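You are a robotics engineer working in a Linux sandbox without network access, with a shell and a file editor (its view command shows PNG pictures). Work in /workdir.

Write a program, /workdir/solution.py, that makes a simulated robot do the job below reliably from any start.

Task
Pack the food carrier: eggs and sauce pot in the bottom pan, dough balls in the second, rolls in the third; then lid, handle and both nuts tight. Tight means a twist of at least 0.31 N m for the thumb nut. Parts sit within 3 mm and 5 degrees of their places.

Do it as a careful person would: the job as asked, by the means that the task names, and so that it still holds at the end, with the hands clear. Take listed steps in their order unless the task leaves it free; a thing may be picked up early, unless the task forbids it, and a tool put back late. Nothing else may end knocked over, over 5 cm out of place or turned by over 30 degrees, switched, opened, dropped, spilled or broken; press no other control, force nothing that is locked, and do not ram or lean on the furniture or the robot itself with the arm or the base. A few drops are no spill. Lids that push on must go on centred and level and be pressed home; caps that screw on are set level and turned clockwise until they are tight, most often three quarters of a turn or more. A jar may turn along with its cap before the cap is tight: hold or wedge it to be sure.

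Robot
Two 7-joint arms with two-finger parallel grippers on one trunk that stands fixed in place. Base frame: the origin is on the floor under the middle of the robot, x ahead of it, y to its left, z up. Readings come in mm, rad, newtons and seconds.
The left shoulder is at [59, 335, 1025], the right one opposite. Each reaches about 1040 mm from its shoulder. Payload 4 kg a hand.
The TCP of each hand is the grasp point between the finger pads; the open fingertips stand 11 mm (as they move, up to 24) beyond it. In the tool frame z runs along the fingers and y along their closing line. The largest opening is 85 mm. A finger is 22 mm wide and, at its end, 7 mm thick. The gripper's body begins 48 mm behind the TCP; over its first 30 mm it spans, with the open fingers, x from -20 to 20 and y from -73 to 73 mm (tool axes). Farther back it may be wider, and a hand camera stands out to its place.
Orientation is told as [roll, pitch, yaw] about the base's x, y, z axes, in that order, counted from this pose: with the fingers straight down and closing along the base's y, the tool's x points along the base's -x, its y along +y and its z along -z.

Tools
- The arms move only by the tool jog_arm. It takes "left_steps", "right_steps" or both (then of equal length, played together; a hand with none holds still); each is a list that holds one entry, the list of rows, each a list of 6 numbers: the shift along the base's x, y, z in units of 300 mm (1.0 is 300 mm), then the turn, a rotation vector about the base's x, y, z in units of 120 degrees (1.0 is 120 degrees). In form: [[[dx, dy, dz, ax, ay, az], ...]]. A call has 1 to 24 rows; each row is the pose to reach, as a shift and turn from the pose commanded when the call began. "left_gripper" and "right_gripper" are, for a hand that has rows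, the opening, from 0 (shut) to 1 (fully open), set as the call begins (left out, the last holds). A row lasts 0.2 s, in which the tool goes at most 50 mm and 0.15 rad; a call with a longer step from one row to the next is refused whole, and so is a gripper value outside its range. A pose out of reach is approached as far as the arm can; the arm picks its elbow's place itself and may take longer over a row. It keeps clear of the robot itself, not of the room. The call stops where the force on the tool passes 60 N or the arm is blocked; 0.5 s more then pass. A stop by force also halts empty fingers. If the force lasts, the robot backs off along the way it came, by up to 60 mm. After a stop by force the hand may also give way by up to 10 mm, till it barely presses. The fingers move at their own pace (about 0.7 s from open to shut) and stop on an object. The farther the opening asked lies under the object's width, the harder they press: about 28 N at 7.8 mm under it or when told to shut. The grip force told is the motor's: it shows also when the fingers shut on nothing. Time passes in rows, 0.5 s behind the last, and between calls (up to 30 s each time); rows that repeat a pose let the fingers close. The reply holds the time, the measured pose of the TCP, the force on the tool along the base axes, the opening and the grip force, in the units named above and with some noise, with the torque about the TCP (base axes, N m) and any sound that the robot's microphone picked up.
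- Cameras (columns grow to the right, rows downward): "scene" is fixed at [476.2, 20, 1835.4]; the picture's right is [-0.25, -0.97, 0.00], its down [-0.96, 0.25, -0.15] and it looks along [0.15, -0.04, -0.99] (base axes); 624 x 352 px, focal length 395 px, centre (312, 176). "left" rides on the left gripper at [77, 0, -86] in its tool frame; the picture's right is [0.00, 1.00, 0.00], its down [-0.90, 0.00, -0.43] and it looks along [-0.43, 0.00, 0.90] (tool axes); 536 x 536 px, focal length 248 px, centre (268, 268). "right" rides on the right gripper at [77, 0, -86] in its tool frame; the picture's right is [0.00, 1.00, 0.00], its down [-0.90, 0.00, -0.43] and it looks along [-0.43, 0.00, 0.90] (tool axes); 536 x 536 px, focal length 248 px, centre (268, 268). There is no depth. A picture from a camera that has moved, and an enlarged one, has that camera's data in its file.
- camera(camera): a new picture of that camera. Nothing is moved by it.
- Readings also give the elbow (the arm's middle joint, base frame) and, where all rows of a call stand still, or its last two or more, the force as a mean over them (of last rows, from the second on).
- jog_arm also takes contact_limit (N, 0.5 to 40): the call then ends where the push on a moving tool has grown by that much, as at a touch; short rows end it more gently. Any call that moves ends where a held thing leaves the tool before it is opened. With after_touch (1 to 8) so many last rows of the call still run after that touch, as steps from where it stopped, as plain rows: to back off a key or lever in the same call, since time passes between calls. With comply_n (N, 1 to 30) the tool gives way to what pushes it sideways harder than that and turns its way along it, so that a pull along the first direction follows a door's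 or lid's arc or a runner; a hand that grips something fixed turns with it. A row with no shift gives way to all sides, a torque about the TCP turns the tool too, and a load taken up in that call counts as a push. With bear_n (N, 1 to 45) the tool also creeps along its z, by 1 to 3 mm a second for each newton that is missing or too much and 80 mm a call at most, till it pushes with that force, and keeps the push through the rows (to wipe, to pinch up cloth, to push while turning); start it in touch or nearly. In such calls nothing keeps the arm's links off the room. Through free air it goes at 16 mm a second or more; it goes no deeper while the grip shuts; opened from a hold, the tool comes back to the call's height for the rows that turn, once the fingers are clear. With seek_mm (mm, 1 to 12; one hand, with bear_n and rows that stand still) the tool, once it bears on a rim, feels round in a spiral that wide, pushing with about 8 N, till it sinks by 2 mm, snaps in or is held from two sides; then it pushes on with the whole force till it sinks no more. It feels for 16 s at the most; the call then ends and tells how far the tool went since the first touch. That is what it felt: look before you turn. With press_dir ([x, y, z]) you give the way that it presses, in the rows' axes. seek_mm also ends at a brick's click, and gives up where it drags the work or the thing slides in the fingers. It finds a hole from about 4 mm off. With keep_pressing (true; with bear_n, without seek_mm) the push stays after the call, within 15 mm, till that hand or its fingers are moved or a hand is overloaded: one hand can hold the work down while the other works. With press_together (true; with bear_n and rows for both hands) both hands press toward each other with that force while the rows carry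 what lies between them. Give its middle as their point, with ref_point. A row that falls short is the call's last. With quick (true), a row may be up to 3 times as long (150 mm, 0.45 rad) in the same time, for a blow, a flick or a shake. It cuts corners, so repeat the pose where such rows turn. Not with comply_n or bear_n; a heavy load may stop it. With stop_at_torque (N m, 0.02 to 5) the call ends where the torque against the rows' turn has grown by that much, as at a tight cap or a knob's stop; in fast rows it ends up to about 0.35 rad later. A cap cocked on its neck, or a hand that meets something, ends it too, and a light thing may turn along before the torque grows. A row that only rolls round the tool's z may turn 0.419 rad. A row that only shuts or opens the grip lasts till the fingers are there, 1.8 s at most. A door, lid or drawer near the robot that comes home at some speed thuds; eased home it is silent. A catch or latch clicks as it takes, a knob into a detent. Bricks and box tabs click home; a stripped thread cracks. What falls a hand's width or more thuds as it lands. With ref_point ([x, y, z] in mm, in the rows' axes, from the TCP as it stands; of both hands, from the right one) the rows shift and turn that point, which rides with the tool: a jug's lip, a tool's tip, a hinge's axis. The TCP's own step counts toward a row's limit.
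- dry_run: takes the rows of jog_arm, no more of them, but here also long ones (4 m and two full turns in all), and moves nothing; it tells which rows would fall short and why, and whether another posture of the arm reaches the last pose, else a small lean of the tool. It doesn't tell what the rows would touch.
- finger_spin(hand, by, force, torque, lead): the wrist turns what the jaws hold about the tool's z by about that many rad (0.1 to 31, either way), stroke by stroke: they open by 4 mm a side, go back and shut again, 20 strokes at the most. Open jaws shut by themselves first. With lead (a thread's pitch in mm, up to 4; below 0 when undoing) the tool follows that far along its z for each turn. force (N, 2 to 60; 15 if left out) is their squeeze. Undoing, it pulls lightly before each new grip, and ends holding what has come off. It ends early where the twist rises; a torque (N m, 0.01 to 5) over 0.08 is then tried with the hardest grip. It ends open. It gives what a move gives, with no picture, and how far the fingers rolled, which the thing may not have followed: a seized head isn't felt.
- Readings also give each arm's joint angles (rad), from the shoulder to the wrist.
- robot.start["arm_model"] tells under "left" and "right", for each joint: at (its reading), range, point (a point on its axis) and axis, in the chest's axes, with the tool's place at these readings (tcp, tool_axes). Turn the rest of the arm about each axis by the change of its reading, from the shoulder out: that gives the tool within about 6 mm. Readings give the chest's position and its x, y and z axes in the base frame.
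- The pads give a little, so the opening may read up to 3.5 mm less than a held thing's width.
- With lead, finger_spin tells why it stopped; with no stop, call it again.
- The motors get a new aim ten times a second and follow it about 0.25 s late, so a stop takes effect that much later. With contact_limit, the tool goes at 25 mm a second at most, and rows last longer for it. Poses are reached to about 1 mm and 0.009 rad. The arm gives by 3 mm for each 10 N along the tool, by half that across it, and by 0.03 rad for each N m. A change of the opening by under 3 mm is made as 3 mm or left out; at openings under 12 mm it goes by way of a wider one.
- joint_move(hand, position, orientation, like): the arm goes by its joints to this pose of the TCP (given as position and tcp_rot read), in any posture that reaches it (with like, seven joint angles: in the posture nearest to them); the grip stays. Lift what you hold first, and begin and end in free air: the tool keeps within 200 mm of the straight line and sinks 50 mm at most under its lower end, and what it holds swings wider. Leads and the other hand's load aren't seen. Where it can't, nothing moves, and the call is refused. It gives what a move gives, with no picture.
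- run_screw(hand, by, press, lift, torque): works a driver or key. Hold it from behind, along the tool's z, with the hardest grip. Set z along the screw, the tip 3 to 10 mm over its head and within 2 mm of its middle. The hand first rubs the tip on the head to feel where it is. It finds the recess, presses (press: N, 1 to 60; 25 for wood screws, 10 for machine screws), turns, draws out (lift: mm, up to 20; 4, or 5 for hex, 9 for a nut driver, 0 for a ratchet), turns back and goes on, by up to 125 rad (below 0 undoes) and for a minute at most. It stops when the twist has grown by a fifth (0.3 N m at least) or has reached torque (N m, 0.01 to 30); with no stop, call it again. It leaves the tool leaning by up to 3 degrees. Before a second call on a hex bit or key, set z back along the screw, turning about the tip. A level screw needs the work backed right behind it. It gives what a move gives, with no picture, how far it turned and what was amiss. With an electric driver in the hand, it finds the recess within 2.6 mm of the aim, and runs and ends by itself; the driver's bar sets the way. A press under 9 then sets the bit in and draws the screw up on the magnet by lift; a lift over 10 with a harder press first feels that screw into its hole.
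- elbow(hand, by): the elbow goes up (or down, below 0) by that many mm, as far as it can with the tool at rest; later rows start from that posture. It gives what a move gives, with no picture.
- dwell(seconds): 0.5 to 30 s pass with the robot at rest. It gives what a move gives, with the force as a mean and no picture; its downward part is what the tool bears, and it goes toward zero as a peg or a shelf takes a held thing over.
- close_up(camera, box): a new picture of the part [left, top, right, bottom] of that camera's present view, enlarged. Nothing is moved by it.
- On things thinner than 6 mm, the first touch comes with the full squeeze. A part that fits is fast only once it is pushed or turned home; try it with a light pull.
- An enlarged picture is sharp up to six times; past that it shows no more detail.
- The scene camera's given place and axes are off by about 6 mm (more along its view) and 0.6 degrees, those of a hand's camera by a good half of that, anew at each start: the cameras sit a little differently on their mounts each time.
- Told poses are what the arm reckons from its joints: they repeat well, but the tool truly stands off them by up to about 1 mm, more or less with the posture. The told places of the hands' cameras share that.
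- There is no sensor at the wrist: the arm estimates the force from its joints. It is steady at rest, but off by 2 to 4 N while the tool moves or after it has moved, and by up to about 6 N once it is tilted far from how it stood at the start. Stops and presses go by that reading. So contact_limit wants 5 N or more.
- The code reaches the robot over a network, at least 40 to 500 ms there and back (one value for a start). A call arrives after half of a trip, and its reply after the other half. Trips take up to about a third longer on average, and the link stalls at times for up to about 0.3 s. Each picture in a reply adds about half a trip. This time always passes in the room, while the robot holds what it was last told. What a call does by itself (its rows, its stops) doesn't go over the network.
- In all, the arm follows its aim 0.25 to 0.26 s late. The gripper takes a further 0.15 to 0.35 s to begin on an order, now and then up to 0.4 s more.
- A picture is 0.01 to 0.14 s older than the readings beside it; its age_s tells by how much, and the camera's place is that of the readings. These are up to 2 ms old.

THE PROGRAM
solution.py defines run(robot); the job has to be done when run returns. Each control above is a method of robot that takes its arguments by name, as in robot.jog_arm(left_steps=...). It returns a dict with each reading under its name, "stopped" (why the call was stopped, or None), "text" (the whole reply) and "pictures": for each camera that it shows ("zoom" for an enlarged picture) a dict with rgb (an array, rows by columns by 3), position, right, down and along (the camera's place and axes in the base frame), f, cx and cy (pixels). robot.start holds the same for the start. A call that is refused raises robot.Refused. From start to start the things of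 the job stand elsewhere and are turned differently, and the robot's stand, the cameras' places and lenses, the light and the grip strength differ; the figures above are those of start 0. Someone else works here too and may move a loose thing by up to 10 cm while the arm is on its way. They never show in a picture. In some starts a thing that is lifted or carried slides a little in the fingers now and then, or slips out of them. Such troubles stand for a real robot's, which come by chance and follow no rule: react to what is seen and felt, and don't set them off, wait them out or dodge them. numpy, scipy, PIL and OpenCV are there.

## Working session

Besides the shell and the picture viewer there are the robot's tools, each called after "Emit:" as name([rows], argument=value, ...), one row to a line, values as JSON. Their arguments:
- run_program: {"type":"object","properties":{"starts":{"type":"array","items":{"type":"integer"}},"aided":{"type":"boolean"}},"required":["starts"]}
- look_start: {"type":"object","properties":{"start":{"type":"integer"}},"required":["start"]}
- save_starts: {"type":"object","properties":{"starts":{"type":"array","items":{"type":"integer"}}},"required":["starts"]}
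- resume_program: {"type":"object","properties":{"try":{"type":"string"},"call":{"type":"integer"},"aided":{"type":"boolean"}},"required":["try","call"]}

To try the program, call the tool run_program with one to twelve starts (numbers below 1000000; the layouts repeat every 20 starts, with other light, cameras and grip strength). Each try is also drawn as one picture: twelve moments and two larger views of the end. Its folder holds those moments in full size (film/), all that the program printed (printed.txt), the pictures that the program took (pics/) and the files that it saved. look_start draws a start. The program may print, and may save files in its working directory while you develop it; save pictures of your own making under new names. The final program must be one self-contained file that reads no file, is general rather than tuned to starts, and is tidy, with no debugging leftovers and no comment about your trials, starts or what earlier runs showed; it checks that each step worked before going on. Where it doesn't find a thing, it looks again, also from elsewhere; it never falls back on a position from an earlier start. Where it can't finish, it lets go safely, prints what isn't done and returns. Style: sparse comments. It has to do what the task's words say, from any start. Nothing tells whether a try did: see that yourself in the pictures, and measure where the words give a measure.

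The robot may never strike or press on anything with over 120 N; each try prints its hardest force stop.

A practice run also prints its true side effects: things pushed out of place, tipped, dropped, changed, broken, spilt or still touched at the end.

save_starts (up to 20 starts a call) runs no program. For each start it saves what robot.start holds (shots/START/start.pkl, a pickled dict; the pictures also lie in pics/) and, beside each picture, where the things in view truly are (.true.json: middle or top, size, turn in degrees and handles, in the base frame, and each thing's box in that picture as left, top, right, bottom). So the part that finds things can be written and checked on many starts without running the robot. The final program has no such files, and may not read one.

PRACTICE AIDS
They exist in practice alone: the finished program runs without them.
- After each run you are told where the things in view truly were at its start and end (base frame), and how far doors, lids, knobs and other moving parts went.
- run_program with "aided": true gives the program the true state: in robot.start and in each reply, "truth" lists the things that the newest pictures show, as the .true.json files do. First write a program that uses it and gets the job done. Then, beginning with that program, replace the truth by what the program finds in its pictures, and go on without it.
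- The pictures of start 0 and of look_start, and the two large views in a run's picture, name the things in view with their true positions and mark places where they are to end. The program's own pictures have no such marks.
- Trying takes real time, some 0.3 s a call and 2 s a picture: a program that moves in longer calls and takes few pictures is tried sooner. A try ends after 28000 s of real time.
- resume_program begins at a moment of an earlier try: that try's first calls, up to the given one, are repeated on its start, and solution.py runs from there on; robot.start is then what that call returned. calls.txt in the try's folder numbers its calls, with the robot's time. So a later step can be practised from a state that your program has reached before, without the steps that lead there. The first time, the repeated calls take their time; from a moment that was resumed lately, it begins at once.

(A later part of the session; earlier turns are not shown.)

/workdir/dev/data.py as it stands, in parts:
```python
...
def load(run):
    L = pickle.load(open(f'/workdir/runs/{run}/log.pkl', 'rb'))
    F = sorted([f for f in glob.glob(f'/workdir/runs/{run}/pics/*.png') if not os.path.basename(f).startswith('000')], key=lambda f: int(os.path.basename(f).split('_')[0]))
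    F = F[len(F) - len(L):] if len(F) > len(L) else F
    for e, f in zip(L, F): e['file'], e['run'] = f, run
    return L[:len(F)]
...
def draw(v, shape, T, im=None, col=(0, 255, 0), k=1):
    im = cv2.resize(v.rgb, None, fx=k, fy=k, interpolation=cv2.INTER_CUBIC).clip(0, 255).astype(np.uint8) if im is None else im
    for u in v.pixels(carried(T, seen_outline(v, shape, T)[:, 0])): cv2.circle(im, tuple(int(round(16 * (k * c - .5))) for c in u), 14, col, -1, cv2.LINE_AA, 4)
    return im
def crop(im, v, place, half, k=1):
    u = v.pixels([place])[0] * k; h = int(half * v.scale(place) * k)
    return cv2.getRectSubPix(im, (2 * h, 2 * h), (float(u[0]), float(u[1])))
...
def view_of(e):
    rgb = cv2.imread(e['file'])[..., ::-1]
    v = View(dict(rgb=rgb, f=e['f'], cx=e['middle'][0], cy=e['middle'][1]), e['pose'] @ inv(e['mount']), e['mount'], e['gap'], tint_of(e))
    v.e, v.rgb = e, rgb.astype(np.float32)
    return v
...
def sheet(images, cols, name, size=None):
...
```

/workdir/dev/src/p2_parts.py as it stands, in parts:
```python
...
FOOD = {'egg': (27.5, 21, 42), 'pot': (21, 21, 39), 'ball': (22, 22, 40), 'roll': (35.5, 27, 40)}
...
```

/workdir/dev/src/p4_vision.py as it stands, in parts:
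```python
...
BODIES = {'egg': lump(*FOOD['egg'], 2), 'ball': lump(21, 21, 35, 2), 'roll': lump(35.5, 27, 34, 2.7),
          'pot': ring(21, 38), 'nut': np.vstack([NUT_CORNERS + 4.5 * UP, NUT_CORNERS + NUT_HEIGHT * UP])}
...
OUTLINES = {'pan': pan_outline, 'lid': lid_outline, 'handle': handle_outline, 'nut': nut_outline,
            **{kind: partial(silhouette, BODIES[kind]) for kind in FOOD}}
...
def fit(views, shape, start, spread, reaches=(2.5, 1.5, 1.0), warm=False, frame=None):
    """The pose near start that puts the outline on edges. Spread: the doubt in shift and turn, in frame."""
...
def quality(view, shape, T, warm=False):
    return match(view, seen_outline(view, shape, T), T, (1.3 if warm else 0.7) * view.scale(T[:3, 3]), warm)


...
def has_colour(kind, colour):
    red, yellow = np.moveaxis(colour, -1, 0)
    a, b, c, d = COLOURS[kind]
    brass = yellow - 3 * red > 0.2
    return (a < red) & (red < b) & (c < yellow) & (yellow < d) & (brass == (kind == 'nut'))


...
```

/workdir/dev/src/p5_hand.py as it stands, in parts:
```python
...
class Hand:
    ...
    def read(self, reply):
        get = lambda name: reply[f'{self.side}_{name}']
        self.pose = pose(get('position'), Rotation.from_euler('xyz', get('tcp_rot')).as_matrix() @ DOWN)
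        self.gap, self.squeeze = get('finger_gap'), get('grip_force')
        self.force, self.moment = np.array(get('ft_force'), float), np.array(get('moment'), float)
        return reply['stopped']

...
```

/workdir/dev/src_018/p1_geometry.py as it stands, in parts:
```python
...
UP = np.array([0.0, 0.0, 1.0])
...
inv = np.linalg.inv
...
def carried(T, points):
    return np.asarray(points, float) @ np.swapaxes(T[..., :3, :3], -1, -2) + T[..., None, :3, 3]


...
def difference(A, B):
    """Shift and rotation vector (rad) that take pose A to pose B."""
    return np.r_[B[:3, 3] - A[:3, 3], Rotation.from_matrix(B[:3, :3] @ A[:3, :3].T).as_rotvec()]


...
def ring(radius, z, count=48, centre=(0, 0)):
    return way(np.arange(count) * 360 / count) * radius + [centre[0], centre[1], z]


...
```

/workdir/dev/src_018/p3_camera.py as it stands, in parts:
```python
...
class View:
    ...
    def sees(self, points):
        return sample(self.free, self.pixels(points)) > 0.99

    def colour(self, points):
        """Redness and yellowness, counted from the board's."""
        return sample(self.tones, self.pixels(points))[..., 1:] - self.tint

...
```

```bash
cd /workdir; cat dev/src/p3_camera.py dev/src/p4_vision.py
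```

```text
# ---------------------------------------------------------------- the hand cameras

CAMERA = pose((76.8, 0, -85.85), rot('y', -25.5) @ rot('z', 90))
FOCAL, MIDDLE = 248.2, 268.0
CONTRAST = np.float32([1, 3, 1.5])

# Edges of one half of the open gripper in the tool frame, dark on the right as the camera sees them.
OUTLINE = np.array([
    [10.61, -49.13, 9.27, 10.18, -42.75, 9.74], [9.57, -42.67, 11.7, -7.93, -42.49, 11.09],
    [-10.22, -42.59, 8.79, -10.47, -42.61, -24.17], [17.14, -31.02, -46.59, 17.34, -21.15, -58.11],
    [10.64, -14.98, -47.84, 10.58, -8.22, -47.82], [10.52, -6.38, -48.19, 10.54, -1.56, -49.5],
    [7.58, -55.82, -22.22, 7.53, -55.76, -10.39], [7.61, -66.14, -32.56, 7.61, -60.98, -30.67]])


def sample(image, uv):
    flat = (uv.reshape(-1, 2) - 0.5).astype(np.float32)
    rows = np.resize(flat, (len(flat) // 256 + 1, 256, 2))
    values = cv2.remap(image, rows, None, cv2.INTER_LINEAR, borderMode=cv2.BORDER_REPLICATE)
    return values.reshape(-1, *image.shape[2:])[:len(flat)].reshape(uv.shape[:-1] + image.shape[2:])


def blur(image, sigma):
    return cv2.GaussianBlur(image, (0, 0), sigma)


def across(a, b):
    """Unit normals of the picture's lines from a to b."""
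    d = b - a
    return np.stack([d[..., 1], -d[..., 0]], -1) / np.maximum(norm(d, axis=-1), 1e-9)[..., None]


def peak(profiles, offsets):
    i = np.clip(profiles.argmax(1), 1, len(offsets) - 2)
    a, b, c = (profiles[np.arange(len(i)), i + k] for k in (-1, 0, 1))
    fine = np.clip(0.5 * (a - c) / np.minimum(a - 2 * b + c, -1e-9), -1, 1)
    return offsets[i] + fine * (offsets[1] - offsets[0]), b


def camera_mount(picture):
    """Where the camera truly sits on the hand, from its picture of the open gripper."""
    half = np.vstack([np.linspace(e[:3], e[3:], 6) for e in OUTLINE])
    along = np.repeat(OUTLINE[:, 3:] - OUTLINE[:, :3], 6, 0) * 0.01
    points = np.vstack([half, half * [1, -1, 1]])
    ahead = points + np.vstack([along, along * [-1, 1, -1]])
    grey = blur(picture['rgb'].astype(np.float32).mean(2), 0.6)

    def mount(m):
        return pose(CAMERA[:3, 3] + m[:3] + [0.2, 0, -0.15], CAMERA[:3, :3] @ Rotation.from_rotvec(m[3:6]).as_matrix())

    def pixels(points, m):
        local = carried(inv(mount(m)), points)
        return [picture['cx'], picture['cy']] + picture['f'] * local[..., :2] / local[..., 2:]

    m = np.zeros(7)
    normals = across(pixels(points, m), pixels(ahead, m))
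    shifts = np.stack(np.meshgrid(*[np.arange(-13, 13.1, 1)] * 3), -1).reshape(-1, 3)
    uv, soft = pixels(points - shifts[:, None], m), blur(np.log(grey + 20), 1.5)
    contrast = sample(soft, uv + 2.5 * normals) - sample(soft, uv - 2.5 * normals)
    m[:3] = shifts[np.clip(contrast, -0.5, 0.8).mean(1).argmax()]
    for reach in (4, 3, 2, 1.5, 1.5):
        uv = pixels(points, m)
        normals = across(uv, pixels(ahead, m))
        offsets = np.arange(-reach, reach + 0.01, 0.25)
        scan = uv[:, None] + normals[:, None] * offsets[:, None]
        side = across(0 * normals, normals)[:, None]
        slope = np.mean([sample(grey, scan + k * side + normals[:, None] / 2)
                         - sample(grey, scan + k * side - normals[:, None] / 2) for k in (-1, 0, 1)], 0)
        offset, strength = peak(slope, offsets)
        edges = uv + normals * offset[:, None]

        def misfit(m):
            r = (((pixels(points, m) - edges) * normals).sum(1) + m[6]) * (strength > 10) / 0.3
            return np.r_[np.sign(r) * np.sqrt(0.6 * np.log1p(r * r / 0.6)), m / [3, 3, 3, 0.005, 0.005, 0.005, 0.3]]

        m = least_squares(misfit, m, x_scale=[1, 1, 1, 0.01, 0.01, 0.01, 1], max_nfev=15).x
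    return mount(m)


class View:
    """A picture, the camera's pose for it, and which of its pixels the gripper leaves free."""

    def __init__(self, picture, tool, mount, gap, tint):
        self.pose = tool @ mount
        self.f, self.middle = picture['f'], np.array([picture['cx'], picture['cy']])
        self.zoom = self.f / FOCAL
        red, green, blue = np.log(blur(picture['rgb'].astype(np.float32), 0.7) + 8).transpose(2, 0, 1)
        # Lightness, redness and yellowness.
        self.tones = np.dstack([green, red - green, green - blue])
        self.tint = tint
        self.fields = {}
        free = np.ones(green.shape, np.uint8)
        for half, outline in finger_slabs(gap):
            for side in (-1, 1):
                corners = [(x, side * y, z) for x in (-half, half) for y, z in outline]
                cv2.fillConvexPoly(free, cv2.convexHull(self.pixels(carried(tool, corners)).astype(np.int32)), 0)
        size = int(5 * self.zoom ** 0.5) | 1
        self.free = cv2.erode(free, np.ones((size, size)), borderType=cv2.BORDER_CONSTANT,
                              borderValue=0).astype(np.float32)

    @property
    def place(self):
        return self.pose[:3, 3]

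    def pixels(self, points):
        local = (np.asarray(points, float) - self.place) @ self.pose[:3, :3]
        return self.middle + self.f * local[..., :2] / np.maximum(local[..., 2:], 1)

    def scale(self, place):
        """Pixels to the millimetre there."""
        return self.f / max((place - self.place) @ self.pose[:3, 2], 30)

    def sees(self, points):
        return sample(self.free, self.pixels(points)) > 0.99

    def colour(self, points):
        """Redness and yellowness, counted from the board's."""
        return sample(self.tones, self.pixels(points))[..., 1:] - self.tint

    def field(self, warm, width):
        """Edge directions, of up to unit length: of falling redness, or (doubled) of any change."""
        key = warm, max(round(2 * np.log2(width)), 0)
        if key not in self.fields:
            width = 2 ** (key[1] / 2)
            gy, gx = (g * width * CONTRAST for g in np.gradient(blur(self.tones, 0.7 * width), axis=(0, 1)))
            if warm:
                field = -np.dstack([gx[..., 1], gy[..., 1]]) / np.sqrt(gx ** 2 + gy ** 2 + 0.03 ** 2)[..., 1:2]
            else:
                xx, yy, xy = (blur(t.sum(2), 0.5 * width) for t in (gx * gx, gy * gy, gx * gy))
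                field = np.dstack([xx - yy, 2 * xy]) / (xx + yy + 0.035 ** 2)[..., None]
            self.fields[key] = np.dstack([field * self.free[..., None], self.free]).astype(np.float32)
        return self.fields[key]


# ---------------------------------------------------------------- outlines
# An outline is an array of short strokes, each a point and a point just ahead of it.

def strokes(points, closed=False):
    ahead = np.roll(points, -1, 0) - points
    pairs = np.stack([points + ahead / 2, points + ahead * 0.51], 1)
    return pairs if closed else pairs[:-1]


def circle(radius, z, count, x=0.0):
    points = ring(radius, 0, count)
    return np.stack([points, points + np.cross(UP, points) * 0.001], 1) + [x, 0, z]


def polygon(corners, step):
    return np.vstack([strokes(line(a, b, step)) for a, b in zip(corners, np.roll(corners, -1, 0))])


def flanks(a, b, radius, eye, step):
    side = np.cross(np.subtract(b, a), eye - a)
    return np.vstack([strokes(line(a, b, step)) + k * radius * side / norm(side) for k in (-1, 1)])


def silhouette(points, eye, count=40):
    """The outline of the convex body round the points."""
    sight = points.mean(0) - eye
    side = np.cross(sight, [0, 1, 0])
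    local = (points - eye) @ np.stack([side, np.cross(sight, side) / norm(sight), sight], 1)
    flat = (local[:, :2] / local[:, 2:]).astype(np.float32)
    order = cv2.convexHull(flat, returnPoints=False)[:, 0]
    order = np.r_[order, order[0]]
    length = np.r_[0, np.cumsum(norm(np.diff(flat[order], axis=0), axis=1))]
    steps = np.linspace(0, length[-1], count, endpoint=False)
    return strokes(np.stack([np.interp(steps, length, c) for c in points[order].T], 1), closed=True)


def unhidden(outline, eye, radius, top, centre=(0, 0)):
    """The part of an outline that an upright cylinder leaves in sight."""
    start = outline[:, 0]
    ray = (eye - start) * np.clip((top - start[:, 2]) / (eye[2] - start[:, 2]), 0, 1)[:, None]
    start, ray = start[:, :2] - centre, ray[:, :2]
    share = np.clip(-(start * ray).sum(1) / ((ray * ray).sum(1) + 1e-9), 0, 1)
    return outline[(norm(start + share[:, None] * ray, axis=1) > radius) | (outline[:, 0, 2] >= top)]


def lump(half_length, half_width, height, squareness):
    """Points on a rounded body."""
    points = np.vstack([ring(np.cos(a), np.sin(a), 48) for a in np.radians(np.arange(-60, 90, 10))])
    points /= norm(points, squareness, axis=1)[:, None]
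    return (points + UP) * [half_length, half_width, height / 2]


NUT_CORNERS = 15.15 * way(np.arange(15, 360, 30))
BODIES = {'egg': lump(*FOOD['egg'], 2), 'ball': lump(21, 21, 35, 2), 'roll': lump(35.5, 27, 34, 2.7),
          'pot': ring(21, 38), 'nut': np.vstack([NUT_CORNERS + 4.5 * UP, NUT_CORNERS + NUT_HEIGHT * UP])}
KNOB = lump(12, 12, 11, 2) + 17 * UP
PLATE = np.vstack([circle(45, 6, 48)[k * 12:k * 12 + 13] + [x, y, 0]
                   for k, (x, y) in enumerate([(53, 27), (-53, 27), (-53, -27), (53, -27)])]
                  + [strokes(line((-53, y, 6), (53, y, 6), 8)) for y in (-72, 72)]
                  + [strokes(line((x, -27, 6), (x, 27, 6), 8)) for x in (-98, 98)])


def pan_outline(eye):
    ears = np.vstack([circle(r, EAR_TOP, n, x) for r, n in ((13.2, 24), (4.7, 16)) for x in (-ROD, ROD)])
    ears = unhidden(ears, eye, 71.5, PAN_HEIGHT)
    if eye[2] > PAN_HEIGHT + 195:
        return np.vstack([circle(RIM, PAN_HEIGHT, 72), ears])
    # From near by, the rim's inner edge and the floor's edge stand out.
    floor = circle(68, 7, 72)
    crossing = floor[:, 0] + (eye - floor[:, 0]) * (PAN_HEIGHT - 7) / (eye[2] - 7)
    return np.vstack([circle(68.8, PAN_HEIGHT, 96), ears, floor[norm(crossing[:, :2], axis=1) < 64]])


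def lid_outline(eye):
    return np.vstack([circle(LID_RIM, LID_LIP + 1, 72), silhouette(KNOB, eye, 20)])


def handle_outline(eye):
    bar = polygon(np.array([(-97, -12, BAR_TOP), (97, -12, BAR_TOP), (97, 12, BAR_TOP), (-97, 12, BAR_TOP)]), 4)
    bar = np.vstack([bar] + [circle(5, BAR_TOP, 16, x) for x in (-ROD, ROD)])
    # Where the sight lines cross the height of the tube.
    crossing = bar[:, 0] + (eye - bar[:, 0]) * (TUBE - BAR_TOP) / (eye[2] - BAR_TOP)
    covered = (abs(crossing[:, 0]) < 46) & (abs(crossing[:, 1]) < 9)
    return np.vstack([bar[~covered], flanks((-28, 0, TUBE), (28, 0, TUBE), 6.6, eye, 3)])


def nut_outline(eye):
    return np.vstack([silhouette(BODIES['nut'], eye, 48), circle(4.1, NUT_HEIGHT, 16)])


def top_rim(stage):
    """Radius and height of the carrier's top rim, with so many of pans, lid and handle on it."""
    return (RIM, rim_height(stage)) if stage < 3 else (LID_RIM, LID_SEAT + LID_LIP + 1)


def carrier_outline(stage, eye):
    radius, rim = top_rim(stage)
    if stage == 4:
        lid = circle(radius, rim, 72)
        return np.vstack([lid[abs(lid[:, 0, 1]) > 25], handle_outline(eye - HANDLE_SEAT * UP) + HANDLE_SEAT * UP])
    rods = [flanks((x, 0, max(20, rim - 10)), (x, 0, ROD_TIP - 2), 3.6, eye, 4) for x in (-ROD, ROD)]
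    return np.vstack([circle(radius, rim, 72), unhidden(np.vstack([PLATE, *rods]), eye, 72, rim)])


def tip_outline(rods, eye):
    parts = []
    for x in rods:
        body = np.vstack([ring(3.1, ROD_TIP, centre=(x, 0)), ring(4, ROD_TIP - 1.5, centre=(x, 0)),
                          ring(4, ROD_TIP - 16, centre=(x, 0))])
        outer = silhouette(body, eye, 50)
        parts += [outer[outer[:, 0, 2] > ROD_TIP - 14], circle(3.1, ROD_TIP, 24, x)]
    return np.vstack(parts)


OUTLINES = {'pan': pan_outline, 'lid': lid_outline, 'handle': handle_outline, 'nut': nut_outline,
            **{kind: partial(silhouette, BODIES[kind]) for kind in FOOD}}


# ---------------------------------------------------------------- fitting outlines to pictures

def match(view, outline, poses, width, warm=False):
    """How well the outline lies on edges at each pose (up to 1), and the share of it that is in sight."""
    uv, ahead = (view.pixels(carried(poses, outline[:, k])) for k in (0, 1))
    nx, ny = np.moveaxis(across(uv, ahead), -1, 0)
    field = sample(view.field(warm, width), uv)
    if not warm:
        nx, ny = nx * nx - ny * ny, 2 * nx * ny
    share = field[..., 2].mean(-1)
    return (field[..., 0] * nx + field[..., 1] * ny).mean(-1) / np.maximum(share, 0.3), share


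def seen_outline(view, shape, T):
    return shape(carried(inv(T), [view.place])[0])


def search(view, shape, T, reach, step, turns=(0,), warm=False, focus=(0, 0, 0)):
    """The best match among poses shifted by up to reach on the level and turned."""
    span = np.arange(-(reach // step), reach // step + 1) * step
    shifts = np.array([(x, y, 0) for x, y in product(span, span)])
    width = 0.7 * step * view.scale(carried(T, [focus])[0])
    best = -1, T
    for turn in turns:
        turned = pose(T[:3, 3], rot('z', turn) @ T[:3, :3])
        poses = shifted(np.tile(turned, (len(shifts), 1, 1)), shifts)
        score = match(view, seen_outline(view, shape, turned), poses, width, warm)[0]
        best = max(best, (score.max(), poses[score.argmax()]), key=lambda b: b[0])
    return best[1]


def nearest_edges(view, outline, T, reach, warm):
    """For the outline's points in sight: the points, their normals and the edges found along these."""
    uv, ahead = (view.pixels(carried(T, outline[:, k])) for k in (0, 1))
    normals = across(uv, ahead)
    reach = max(reach * view.scale(carried(T, outline[:, 0]).mean(0)), 1.5)
    offsets = np.linspace(-reach, reach, int(5 * reach) | 1)
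    scan = uv[:, None] + normals[:, None] * offsets[:, None]
    side = across(0 * normals, normals)[:, None] * view.zoom ** 0.5
    change = CONTRAST * np.mean([sample(view.tones, scan + k * side - 0.7 * normals[:, None])
                                 - sample(view.tones, scan + k * side + 0.7 * normals[:, None]) for k in (-1, 0, 1)], 0)
    profiles = change[..., 1] if warm else norm(change, axis=-1)
    offset, strength = peak(profiles * np.exp(-0.5 * (offsets / reach) ** 2), offsets)
    ok = (sample(view.free, scan).min(1) > 0.99) & (strength > 0.03) & (abs(offset) < reach)
    return outline[ok, 0], normals[ok], (uv + normals * offset[:, None])[ok]


def fit(views, shape, start, spread, reaches=(2.5, 1.5, 1.0), warm=False, frame=None):
    """The pose near start that puts the outline on edges. Spread: the doubt in shift and turn, in frame."""
    spread = np.array(spread, float) * np.repeat([1, np.pi / 180], 3)
    free = np.diag(spread)[spread > 0]
    frame = pose(start[:3, 3]) if frame is None else frame
    local = inv(frame) @ start
    doubts = [1.5 * view.scale(start[:3, 3]) if warm else 0.6 * view.zoom ** 0.3 for view in views]

    def moved(x):
        d = x @ free
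        return frame @ pose(d[:3], Rotation.from_rotvec(d[3:]).as_matrix()) @ local

    def misfits(x, edges):
        T = moved(x)
        return np.concatenate([((view.pixels(carried(T, points)) - found) * normals).sum(1) / doubt
                               for view, doubt, (points, normals, found) in zip(views, doubts, edges)])

    x, unit = np.zeros(len(free)), np.eye(len(free))
    for reach in reaches:
        edges = [nearest_edges(v, seen_outline(v, shape, moved(x)), moved(x), reach, warm) for v in views]
        slopes = np.stack([misfits(x + 0.01 * e, edges) - misfits(x, edges) for e in unit], 1) / 0.01
        for softness in (3, 1.5, 1, 1):
            r = misfits(x, edges)
            weighted = slopes.T / (1 + (r / softness) ** 2)
            x = x - np.linalg.solve(weighted @ slopes + unit, weighted @ r + x)
    return moved(x)


def quality(view, shape, T, warm=False):
    return match(view, seen_outline(view, shape, T), T, (1.3 if warm else 0.7) * view.scale(T[:3, 3]), warm)


# ---------------------------------------------------------------- finding things

# Bounds of redness and of yellowness.
COLOURS = {'egg': (0.03, 0.21, -0.12, 0.2), 'pot': (0.28, 2, -0.5, 0.1), 'ball': (0.18, 0.5, 0.05, 1.1),
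           'roll': (0.045, 0.2, 0.14, 0.7), 'nut': (-0.2, 0.2, 0.05, 1.3)}
TURNS = {'egg': range(-90, 90, 15), 'roll': range(-90, 90, 12), 'nut': range(-15, 15, 6),
         'pan': range(-90, 90, 3), 'handle': range(-12, 13, 3)}
GOOD_MATCH = 0.5
CELL = 4.0
TABLE = np.stack(np.meshgrid(np.arange(460, 950, CELL), np.arange(-700, 700, CELL), [0.0]), -1)[:, :, 0]


def has_colour(kind, colour):
    red, yellow = np.moveaxis(colour, -1, 0)
    a, b, c, d = COLOURS[kind]
    brass = yellow - 3 * red > 0.2
    return (a < red) & (red < b) & (c < yellow) & (yellow < d) & (brass == (kind == 'nut'))


def locate(view, kind, T, reach, turns=(0,)):
    """How well a thing of that kind matches within reach of T, and its pose there."""
    shape, warm = OUTLINES[kind], kind in FOOD
    T = search(view, shape, T, reach, 2 if reach < 10 else 3, turns, warm)
    T = fit([view], shape, T, (5, 5, 0, 0, 0, 10 * (kind in TURNS)), (4, 3, 3) if warm else (2.5, 1.5, 1), warm)
    score, share = quality(view, shape, T, warm)
    if warm:
        inside = np.vstack([ring(k, 0, 12) for k in (0.4, 0.7)]) * FOOD[kind] + BODIES[kind][:, 2].mean() * UP
        inside = carried(T, inside)
        score *= (has_colour(kind, view.colour(inside)) | ~view.sees(inside)).mean() > 0.55
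    return score * (share > 0.35), T


def refit(thing, view):
    """The thing's pose, if it is still about where it was."""
    score, T = locate(view, thing.kind, thing.pose, 6, TURNS['nut'] if thing.kind == 'nut' else (0,))
    return T if score > GOOD_MATCH else None


def in_plain_view(view, thing, things):
    points = carried(thing.pose, seen_outline(view, OUTLINES[thing.kind], thing.pose))
    clear = points[view.sees(points[:, 0])]
    for other in things:
        if other is not thing and other.kind in WALLS:
            clear = unhidden(clear, view.place, 72, other.place[2] + WALLS[other.kind], other.place[:2])
    sight = view.place - thing.place
    return len(clear) > (0.8 if thing.kind in BODIES else 0.5) * len(points) and norm(sight[:2]) < 0.9 * sight[2]


def summits(scores, places, least, apart, most=6):
    """The places of the highest scores."""
    scores, found = scores.copy(), []
    while scores.max() > least and len(found) < most:
        found.append(places.reshape(-1, 3)[scores.argmax()])
        scores[norm(places - found[-1], axis=-1) < apart] = -1
    return found


def round_things(view, radius, z):
    """Scores for a level circle round each place of the table."""
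    places = TABLE[view.sees(TABLE + z * UP)]
    poses = shifted(np.tile(pose(z * UP), (len(places), 1, 1)), places)
    width = 0.7 * CELL * view.f / (view.place[2] - z)
    score, share = match(view, circle(radius, 0, 24), poses, width)
    return score * np.minimum(share / 0.75, 1), places


def guesses(view, kind, places, allowed=True):
    """Poses where a thing of that kind may stand, among a grid of places."""
    level = places[0, 0, 2]
    if kind in ('pan', 'lid'):
        scores, places = round_things(view, *((RIM, level + PAN_HEIGHT) if kind == 'pan' else (LID_RIM, level + LID_LIP)))
        return [pose(p + level * UP) for p in summits(scores, places, 0.35, 40)]
    if kind == 'handle':
        tube = places + TUBE * UP
        light, seen = sample(view.tones, view.pixels(tube))[..., 0], view.sees(tube)
        count, labels = cv2.connectedComponents(((light < np.median(light[seen]) - 0.55) & seen).astype(np.uint8))
        blobs = [b for b in (places[labels == i] for i in range(1, count)) if 400 < len(b) * CELL ** 2 < 4000]
        return [upright(b.mean(0), heading(np.linalg.svd(b - b.mean(0), False)[2][0])) for b in blobs]
    middle = places + BODIES[kind][:, 2].mean() * UP
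    scores = blur((has_colour(kind, view.colour(middle)) & view.sees(middle) & allowed).astype(np.float32),
                  0.6 * SOLIDS[kind][0][2] / CELL)
    return [pose(p) for p in summits(scores, places, 0.35, 1.6 * SOLIDS[kind][0][2])]


def distinct(found, others=()):
    """Of scored things, the best that do not stand in each other's place."""
    kept = []
    for score, thing in sorted(found, key=lambda f: -f[0]):
        middle = (thing.place + 2 * UP)[None]
        if score > GOOD_MATCH and all(t.distance(middle)[0] > 7 and norm((t.place - thing.place)[:2]) > 30
                                      for t in [*kept, *others]):
            kept.append(thing)
    return kept


def on_board(view, thing):
    around = ring(np.abs(thing.hull()[:, 1]).max() + 18, 0, 24) + thing.place
    return (norm(view.colour(around) * CONTRAST[1:], axis=1) < 0.17).mean() > 0.2


def find_things(views, kinds, level, others):
    """Things of these kinds that stand on the board, besides the others."""
    found = []
    for view, kind in product(views, kinds):
        for T in guesses(view, kind, TABLE + level * UP):
            if all(norm(T[:3, 3] - t.place) > (60 if t.kind in WALLS else 20) for t in others):
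                score, T = locate(view, kind, T, {'handle': 18, 'pan': 4}.get(kind, 6), TURNS.get(kind, (0,)))
                thing = Thing(kind, T)
                if in_plain_view(view, thing, others) and on_board(view, thing):
                    found.append((score, thing))
    return distinct(found, others)


def find_packed_food(view, floor, kinds):
    span = np.arange(-68, 69, CELL)
    places = np.stack(np.meshgrid(span, span, [0.0]), -1)[:, :, 0] + floor[:3, 3]
    found = []
    for kind in set(kinds):
        for T in guesses(view, kind, places, norm(places - floor[:3, 3], axis=-1) < 63):
            score, T = locate(view, kind, T, 9, TURNS.get(kind, (0,)))
            if norm(T[:3, 3] - floor[:3, 3]) < 53:
                found.append((score, Thing(kind, T)))
    return distinct(found)


# ---------------------------------------------------------------- measuring the carrier and its parts

def spot_carrier(views, stage, levels):
    """Looks for the carrier all over the table."""
    shape, top, rims = partial(carrier_outline, stage), top_rim(stage), []
    for view, level in product(views, levels):
        scores, places = round_things(view, top[0], level + top[1])
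        rims += [(scores[(places == p).all(1)][0], view, p + level * UP) for p in summits(scores, places, 0.3, 40, 3)]
    best = GOOD_MATCH, None
    spread = (5, 5, 10 * (len(levels) > 1), 0, 0)
    for _, view, place in sorted(rims, key=lambda r: -r[0])[:12]:
        T = fit([view], lambda eye: circle(*top, 72), pose(place), (*spread, 0), (4, 3, 2))
        T = fit([view], shape, search(view, shape, T, 3, 3, range(-90, 90, 2)), (*spread, 5))
        best = max(best, (quality(view, shape, T)[0], T), key=lambda b: b[0])
    return None if best[1] is None else fit(views, shape, best[1], (*spread, 5), (4, 3, 2, 1.5))


def find_carrier(view, carrier, stage):
    shape = partial(carrier_outline, stage)
    T = fit([view], shape, search(view, shape, carrier.pose, 6, 2, (-4, -2, 0, 2, 4)), (5, 5, 0, 0, 0, 5))
    if quality(view, shape, T)[0] < GOOD_MATCH:
        T = spot_carrier([view], stage, [carrier.place[2]])
    if T is None:
        raise Trouble('the carrier is not to be seen')
    return upright(T[:3, 3], carrier.yaw + wrap(heading(T[:3, 0]) - carrier.yaw, 180))


def board_tint(view, carrier):
    around = carried(carrier.pose, np.vstack([ring(r, 0, 90) for r in range(115, 200, 10)]))
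    colours = view.colour(around[view.sees(around)]) + view.tint
    alike = norm((colours[:, None] - colours) * CONTRAST[1:], axis=2) < 0.1
    warm = colours[:, 1] > np.percentile(colours[:, 1], 40)
    return np.median(colours[alike[(alike.sum(1) * warm).argmax()]], 0)


def find_rods(views, carrier):
    """The carrier's pose from enlarged pictures of its two rod tips."""
    tips = []
    for view, x in zip(views, (-ROD, ROD)):
        T = search(view, partial(tip_outline, [x]), carrier.pose, 4, 0.4, focus=(x, 0, ROD_TIP))
        tips.append(carried(T, [(x, 0, 0)])[0])
    shape = partial(tip_outline, (-ROD, ROD))
    T = upright(np.mean(tips, 0), heading(tips[1] - tips[0]))
    T = fit(views, shape, T, (3, 3, 3, 0, 0, 2), (1.5, 1, 0.6, 0.4))
    for view, x in zip(views, (-ROD, ROD)):
        if match(view, seen_outline(view, partial(tip_outline, [x]), T), T, 2)[0] < 0.25:
            raise Trouble('the rod tips are not to be seen')
    return T


def fit_held(views, kind, held, tool):
    """The pose of the load in the fingers, where it may have turned or slid."""
    shape, view = OUTLINES[kind], views[-1]
    moves = np.array(list(product(range(-6, 7, 2), range(-6, 7, 3), range(-12, 13, 2))))
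    slips = np.array([tool @ pose((x, 0, z), rot('y', angle)) @ inv(tool) @ held for x, z, angle in moves])
    scores = match(view, seen_outline(view, shape, held), slips, 1.2 * view.scale(held[:3, 3]))[0]
    starts = [slips[(scores - 0.004 * norm(moves, axis=1)).argmax()]]
    starts += [upright(tool[:3, 3], turn) @ shifted(held, -tool[:3, 3]) for turn in (-1, 0, 1)]
    fits = [fit(views, shape, T, (3, 0.4, 3, 1, 2, 1.5), (2.5, 1.5, 1, 0.7), frame=tool) for T in starts]
    scores = [np.mean([match(v, seen_outline(v, shape, T), T, v.zoom ** 0.5)[0] for v in views]) for T in fits]
    if max(scores) < GOOD_MATCH:
        raise Trouble(f'the {kind} is not to be seen in the fingers')
    return fits[np.argmax(scores)]


def fit_nut(view, T, spread):
    T = search(view, nut_outline, T, 6, 1.5, focus=NUT_HEIGHT * UP)
    T = fit([view], nut_outline, T, (*spread[:5], 0), (2, 1.2))
    T = search(view, nut_outline, T, 0, 0.3, range(-15, 15, 2), focus=NUT_HEIGHT * UP)
    T = fit([view], nut_outline, T, spread, (0.8, 0.5, 0.4), frame=T @ pose(NUT_HEIGHT * UP))
    if quality(view, nut_outline, T)[0] < GOOD_MATCH:
        raise Trouble('the nut is not to be seen')
    return T


def is_seated(view, kind, seat):
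    T = fit([view], OUTLINES[kind], seat, (3, 3, 3, 2, 2, 3 * (kind != 'lid')), (4, 2.5, 1.5, 1))
    off = difference(seat, T)
    return quality(view, OUTLINES[kind], T)[0] > GOOD_MATCH and norm(off[:3]) < 4.5 and norm(off[3:]) < np.radians(4)
```

```bash
cd /workdir; cat dev/data.py; sed -n 1,30p dev/t_held.py; ls runs/023_start1/pics | head -8; ls runs/023_start1/pics | wc -l
```

```text
import pickle, glob, os, json, sys, time, numpy as np, cv2
for _p in ('p1_geometry', 'p2_parts', 'p3_camera', 'p4_vision', 'p5_hand', 'p6_job'):
    _f = f'/workdir/dev/src/{_p}.py'
    if os.path.exists(_f): exec(compile(open(_f).read(), _f, 'exec'))
np.set_printoptions(suppress=True, linewidth=220, precision=2)
NAMES = {'stacking pan': 'pan', 'boiled egg': 'egg', 'sauce pot': 'pot', 'dough ball': 'ball', 'knotted roll': 'roll',
         'carrier lid': 'lid', 'carrier handle': 'handle', 'thumb nut': 'nut', 'bottom pan': 'carrier'}
HALF = {'pan': 29, 'egg': 20.5, 'pot': 19.3, 'ball': 17, 'roll': 20, 'lid': 14, 'handle': 34.7, 'nut': 8, 'carrier': 110.8}
def load(run):
    L = pickle.load(open(f'/workdir/runs/{run}/log.pkl', 'rb'))
    F = sorted([f for f in glob.glob(f'/workdir/runs/{run}/pics/*.png') if not os.path.basename(f).startswith('000')], key=lambda f: int(os.path.basename(f).split('_')[0]))
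    F = F[len(F) - len(L):] if len(F) > len(L) else F
    for e, f in zip(L, F): e['file'], e['run'] = f, run
    return L[:len(F)]
TINTS = {}
def tint_of(e):
    key = e['run'], e['side']
    if key not in TINTS:
        TINTS[key] = np.zeros(2)
        v = view_of([f for f in load(e['run']) if f['side'] == e['side']][0])
        pts = np.array([(x, y, 728) for y in range(-40, 200, 5) for x in (660, 670, 680)])
        TINTS[key] = np.median(v.colour(pts)[v.sees(pts)], 0)
    return TINTS[key]
def draw(v, shape, T, im=None, col=(0, 255, 0), k=1):
    im = cv2.resize(v.rgb, None, fx=k, fy=k, interpolation=cv2.INTER_CUBIC).clip(0, 255).astype(np.uint8) if im is None else im
    for u in v.pixels(carried(T, seen_outline(v, shape, T)[:, 0])): cv2.circle(im, tuple(int(round(16 * (k * c - .5))) for c in u), 14, col, -1, cv2.LINE_AA, 4)
    return im
def crop(im, v, place, half, k=1):
    u = v.pixels([place])[0] * k; h = int(half * v.scale(place) * k)
    return cv2.getRectSubPix(im, (2 * h, 2 * h), (float(u[0]), float(u[1])))
RUNS = [f'018_start{s}' for s in range(1, 7)] + [f'022_start{s}' for s in range(7, 19)]
def view_of(e):
    rgb = cv2.imread(e['file'])[..., ::-1]
    v = View(dict(rgb=rgb, f=e['f'], cx=e['middle'][0], cy=e['middle'][1]), e['pose'] @ inv(e['mount']), e['mount'], e['gap'], tint_of(e))
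    v.e, v.rgb = e, rgb.astype(np.float32)
    return v
def truths(e):
    out = []
    for t in e['truth'] or []:
        if t['name'] in NAMES:
            k = NAMES[t['name']]; th = Thing(k, upright(np.array(t['centre'], float) - HALF[k] * UP, t['yaw'])); th.tilt = t['tilt']
            if not any(o.kind == k and norm(o.place - th.place) < 2 for o in out): out.append(th)
    return out
def known(e):
    out = []
    for k, T, packed, lost in e['things']:
        t = Thing(k, T); t.packed, t.lost = packed, lost; out.append(t)
    return out
def sheet(images, cols, name, size=None):
    ims = [np.clip(i, 0, 255).astype(np.uint8) for i in images]
    ims = [cv2.cvtColor(i, cv2.COLOR_GRAY2RGB) if i.ndim == 2 else i for i in ims]
    if size: ims = [cv2.resize(i, (size, int(size * i.shape[0] / i.shape[1])), interpolation=cv2.INTER_AREA if size < i.shape[1] else cv2.INTER_CUBIC) for i in ims]
    h, w = max(i.shape[0] for i in ims), max(i.shape[1] for i in ims)
    out = np.zeros((h * ((len(ims) + cols - 1) // cols), w * cols, 3), np.uint8)
    for k, i in enumerate(ims): out[k // cols * h:k // cols * h + i.shape[0], k % cols * w:k % cols * w + i.shape[1]] = i
    cv2.imwrite('/workdir/tmp/' + name, out[..., ::-1])
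exec(open('/workdir/dev/data.py').read())
def d6(A,B): return difference(A,B)*[1,1,1,57.3,57.3,57.3]
for run in RUNS[:6][int(sys.argv[1])::int(sys.argv[2])]:
    L=load(run); last=None
    for i,e in enumerate(L):
        if 'fit_held' in e['tag'] and e['load'] in sys.argv[3:] and (not e['zoom'] or e['load']=='nut'):
            k=e['load']; V=[view_of(f) for f in (L[i-1:i+1] if k in('pan','handle') else [e])]
            held=e['tool']@inv(e['grip']); t0=time.process_time()
            T=fit_nut(V[0],held,(3,3,1,2,2,10)) if k=='nut' else fit_held(V,k,held,e['tool'])[1]
            tr=min([t for t in truths(e) if t.kind==k],key=lambda t:norm(t.place-held[:3,3]),default=None)
            if tr is None: continue
            P=upright(tr.place,heading(held[:3,0])+wrap(tr.yaw-heading(held[:3,0]),{'lid':1e-3,'nut':30}.get(k,180)))
            if last!=(k,e['tag']): print(run[-1],e['n'],k,e['tag'].split('/')[-2],'vs truth',d6(P,T),'tilt',tr.tilt,'vs held',d6(held,T),'q',[float(round(quality(v,OUTLINES[k],T)[0],2)) for v in V])
            last=k,e['tag']
000_left.json
000_left.png
000_right.json
000_right.png
000_scene.json
000_scene.png
007_left.json
007_left.png
350
```

```bash
cd /workdir; cat > dev/t_holds.py <<'EOF'
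exec(open('/workdir/dev/data.py').read())
def held_score(view, kind, held):
    T = fit([view], OUTLINES[kind], held, (2, 2, 1, 0, 0, 3), (3, 2), warm=True)
    inside = carried(T, np.vstack([ring(k, 0, 12) for k in (0.3, 0.6)]) * FOOD[kind] + BODIES[kind][:, 2].mean() * UP)
    return *quality(view, OUTLINES[kind], T, True), has_colour(kind, view.colour(inside))[view.sees(inside)].mean(), T
ims=[]
for run in [f'023_start{s}' for s in range(1,7)]:
    L=load(run)
    for i,e in enumerate(L):
        if e['load'] in ('ball','roll') and e['tag']=='pack/look':
            v=view_of(e); held=e['tool']@inv(e['grip'])
            s,sh,c,T=held_score(v,e['load'],held)
            # negatives: same grip, the looks before the pick and after the release
            neg=[]
            for f in (L[i-1],L[i-2],L[i+1]):
                w=view_of(f); r=held_score(w,e['load'],f['tool']@inv(e['grip'])); neg.append('%.2f/%.2f'%(r[0],r[2]))
            print(run[-1],e['n'],e['load'],'%.2f share %.2f col %.2f'%(s,sh,c),difference(held,T)[:3],neg)
            ims.append(crop(draw(v,OUTLINES[e['load']],T),v,T[:3,3]+17*UP,60))
sheet(ims,8,'holds.png',190)
EOF
python3 dev/t_holds.py
```

```text
Traceback (most recent call last):
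  File "/workdir/dev/t_holds.py", line 19, in <module>
    sheet(ims,8,'holds.png',190)
    ~~~~~^^^^^^^^^^^^^^^^^^^^^^^
  File "<string>", line 53, in sheet
ValueError: max() iterable argument is empty
```

View /workdir/tmp/holds.png

```text
The path /workdir/tmp/holds.png does not exist. Please provide a valid path.
```

```bash
cd /workdir; grep -E "camera|close_up" runs/023_start2/trace.txt | sed -n 14,32p; sed -i "s/e\['tag'\]=='pack\/look'/e['tag'].startswith('pack') and 'pick' not in e['tag']/" dev/t_holds.py; python3 dev/t_holds.py
```

```text
43 None camera right pack/look_into_pan/look
44 None close_up right pack/look_into_pan/look
46 None camera right pack/pick/look
48 None camera right pack/pick/look
54 None camera right pack/look
60 None camera right pack/look_into_pan/look
61 None close_up right pack/look_into_pan/look
64 None camera left stack_pan/measure_carrier/look
65 None close_up left stack_pan/measure_carrier/look
66 None close_up left stack_pan/measure_carrier/look
68 None camera left stack_pan/pick/look
70 None camera left stack_pan/pick/look
76 None close_up left stack_pan/thread_on/line_up/see_load/look
77 None camera left stack_pan/thread_on/line_up/see_load/look
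81 None close_up left stack_pan/thread_on/line_up/see_load/look
82 None camera left stack_pan/thread_on/line_up/see_load/look
84 None close_up left stack_pan/thread_on/see_load/look
85 None camera left stack_pan/thread_on/see_load/look
87 None close_up left stack_pan/thread_on/sink_to/see_load/look
1 103 ball 0.94 share 0.60 col 1.00 [ 0.49  1.05 -0.41] ['0.27/0.83', '-0.01/0.25', '0.03/0.00']
1 120 ball 0.64 share 0.60 col 1.00 [ 0.91  1.17 -0.01] ['0.48/0.88', '0.25/0.58', '0.06/0.00']
1 151 ball 0.59 share 0.61 col 1.00 [ 1.11 -0.43 -0.16] ['0.27/0.88', '0.38/0.58', '0.00/0.00']
1 201 roll 0.74 share 0.65 col 0.71 [0.66 0.88 0.36] ['0.42/0.79', '0.18/0.58', '0.01/0.00']
1 218 roll 0.65 share 0.67 col 0.58 [1.92 1.01 0.49] ['0.42/0.79', '0.30/0.67', '-0.03/0.00']
2 103 ball 0.98 share 0.64 col 0.96 [ 0.51  0.67 -0.06] ['0.10/0.67', '0.03/0.21', '-0.15/0.00']
2 120 ball 0.63 share 0.63 col 1.00 [0.68 0.15 0.06] ['0.36/0.88', '0.23/0.62', '0.01/0.00']
2 137 ball 0.65 share 0.63 col 1.00 [ 0.96 -0.32  0.04] ['0.38/0.88', '0.39/0.67', '0.08/0.00']
2 184 roll 0.90 share 0.67 col 0.79 [0.29 0.31 0.87] ['0.33/0.79', '0.18/0.62', '0.02/0.00']
2 201 roll 0.69 share 0.68 col 0.62 [ 2.06 -0.32 -0.27] ['0.27/0.88', '0.20/0.79', '-0.01/0.04']
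3 104 ball 0.98 share 0.64 col 0.88 [0.07 0.84 0.6 ] ['0.13/0.79', '0.00/0.21', '0.01/0.00']
3 121 ball 0.59 share 0.67 col 1.00 [0.3  0.2  0.24] ['0.49/0.88', '0.26/0.58', '-0.03/0.00']
3 138 ball 0.49 share 0.66 col 0.92 [ 0.43 -0.2   0.19] ['0.37/0.88', '0.30/0.54', '0.13/0.00']
3 193 roll 0.94 share 0.65 col 0.88 [0.56 0.1  1.13] ['0.33/1.00', '0.10/0.46', '-0.10/0.00']
3 210 roll 0.73 share 0.68 col 0.88 [ 2.09 -0.56  0.  ] ['0.36/0.83', '0.12/0.62', '-0.10/0.00']
4 127 ball 0.97 share 0.65 col 0.88 [-0.02  0.39  0.06] ['0.10/0.58', '0.01/0.25', '-0.04/0.00']
4 144 ball 0.59 share 0.66 col 0.96 [ 0.14 -0.17  0.11] ['0.41/0.88', '0.21/0.54', '0.02/0.00']
4 161 ball 0.57 share 0.66 col 0.88 [0.91 0.13 0.15] ['0.28/0.83', '0.25/0.54', '0.03/0.00']
4 215 roll 0.86 share 0.68 col 0.96 [0.61 0.47 0.7 ] ['0.39/0.88', '0.26/0.62', '-0.12/0.00']
4 232 roll 0.79 share 0.68 col 0.92 [ 2.12 -0.21 -0.5 ] ['0.42/0.83', '0.17/0.71', '-0.14/0.00']
5 111 ball 0.97 share 0.62 col 0.79 [ 0.1  -0.13 -0.19] ['-0.01/0.58', '0.01/0.21', '0.02/0.00']
5 128 ball 0.55 share 0.61 col 0.88 [ 0.07 -0.2   0.38] ['0.40/0.92', '0.25/0.58', '-0.03/0.00']
5 145 ball 0.53 share 0.62 col 0.88 [ 0.42 -0.55  0.05] ['0.35/0.88', '0.41/0.58', '-0.01/0.00']
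5 202 roll 0.49 share 0.68 col 0.83 [ 0.7  -0.75  0.92] ['0.39/0.88', '0.15/0.71', '0.02/0.04']
5 219 roll 0.44 share 0.68 col 0.83 [ 1.74  0.53 -0.14] ['0.43/0.83', '0.27/0.75', '-0.01/0.00']
6 108 ball 0.98 share 0.62 col 1.00 [0.18 0.66 0.  ] ['0.33/0.79', '0.12/0.25', '0.13/0.00']
```

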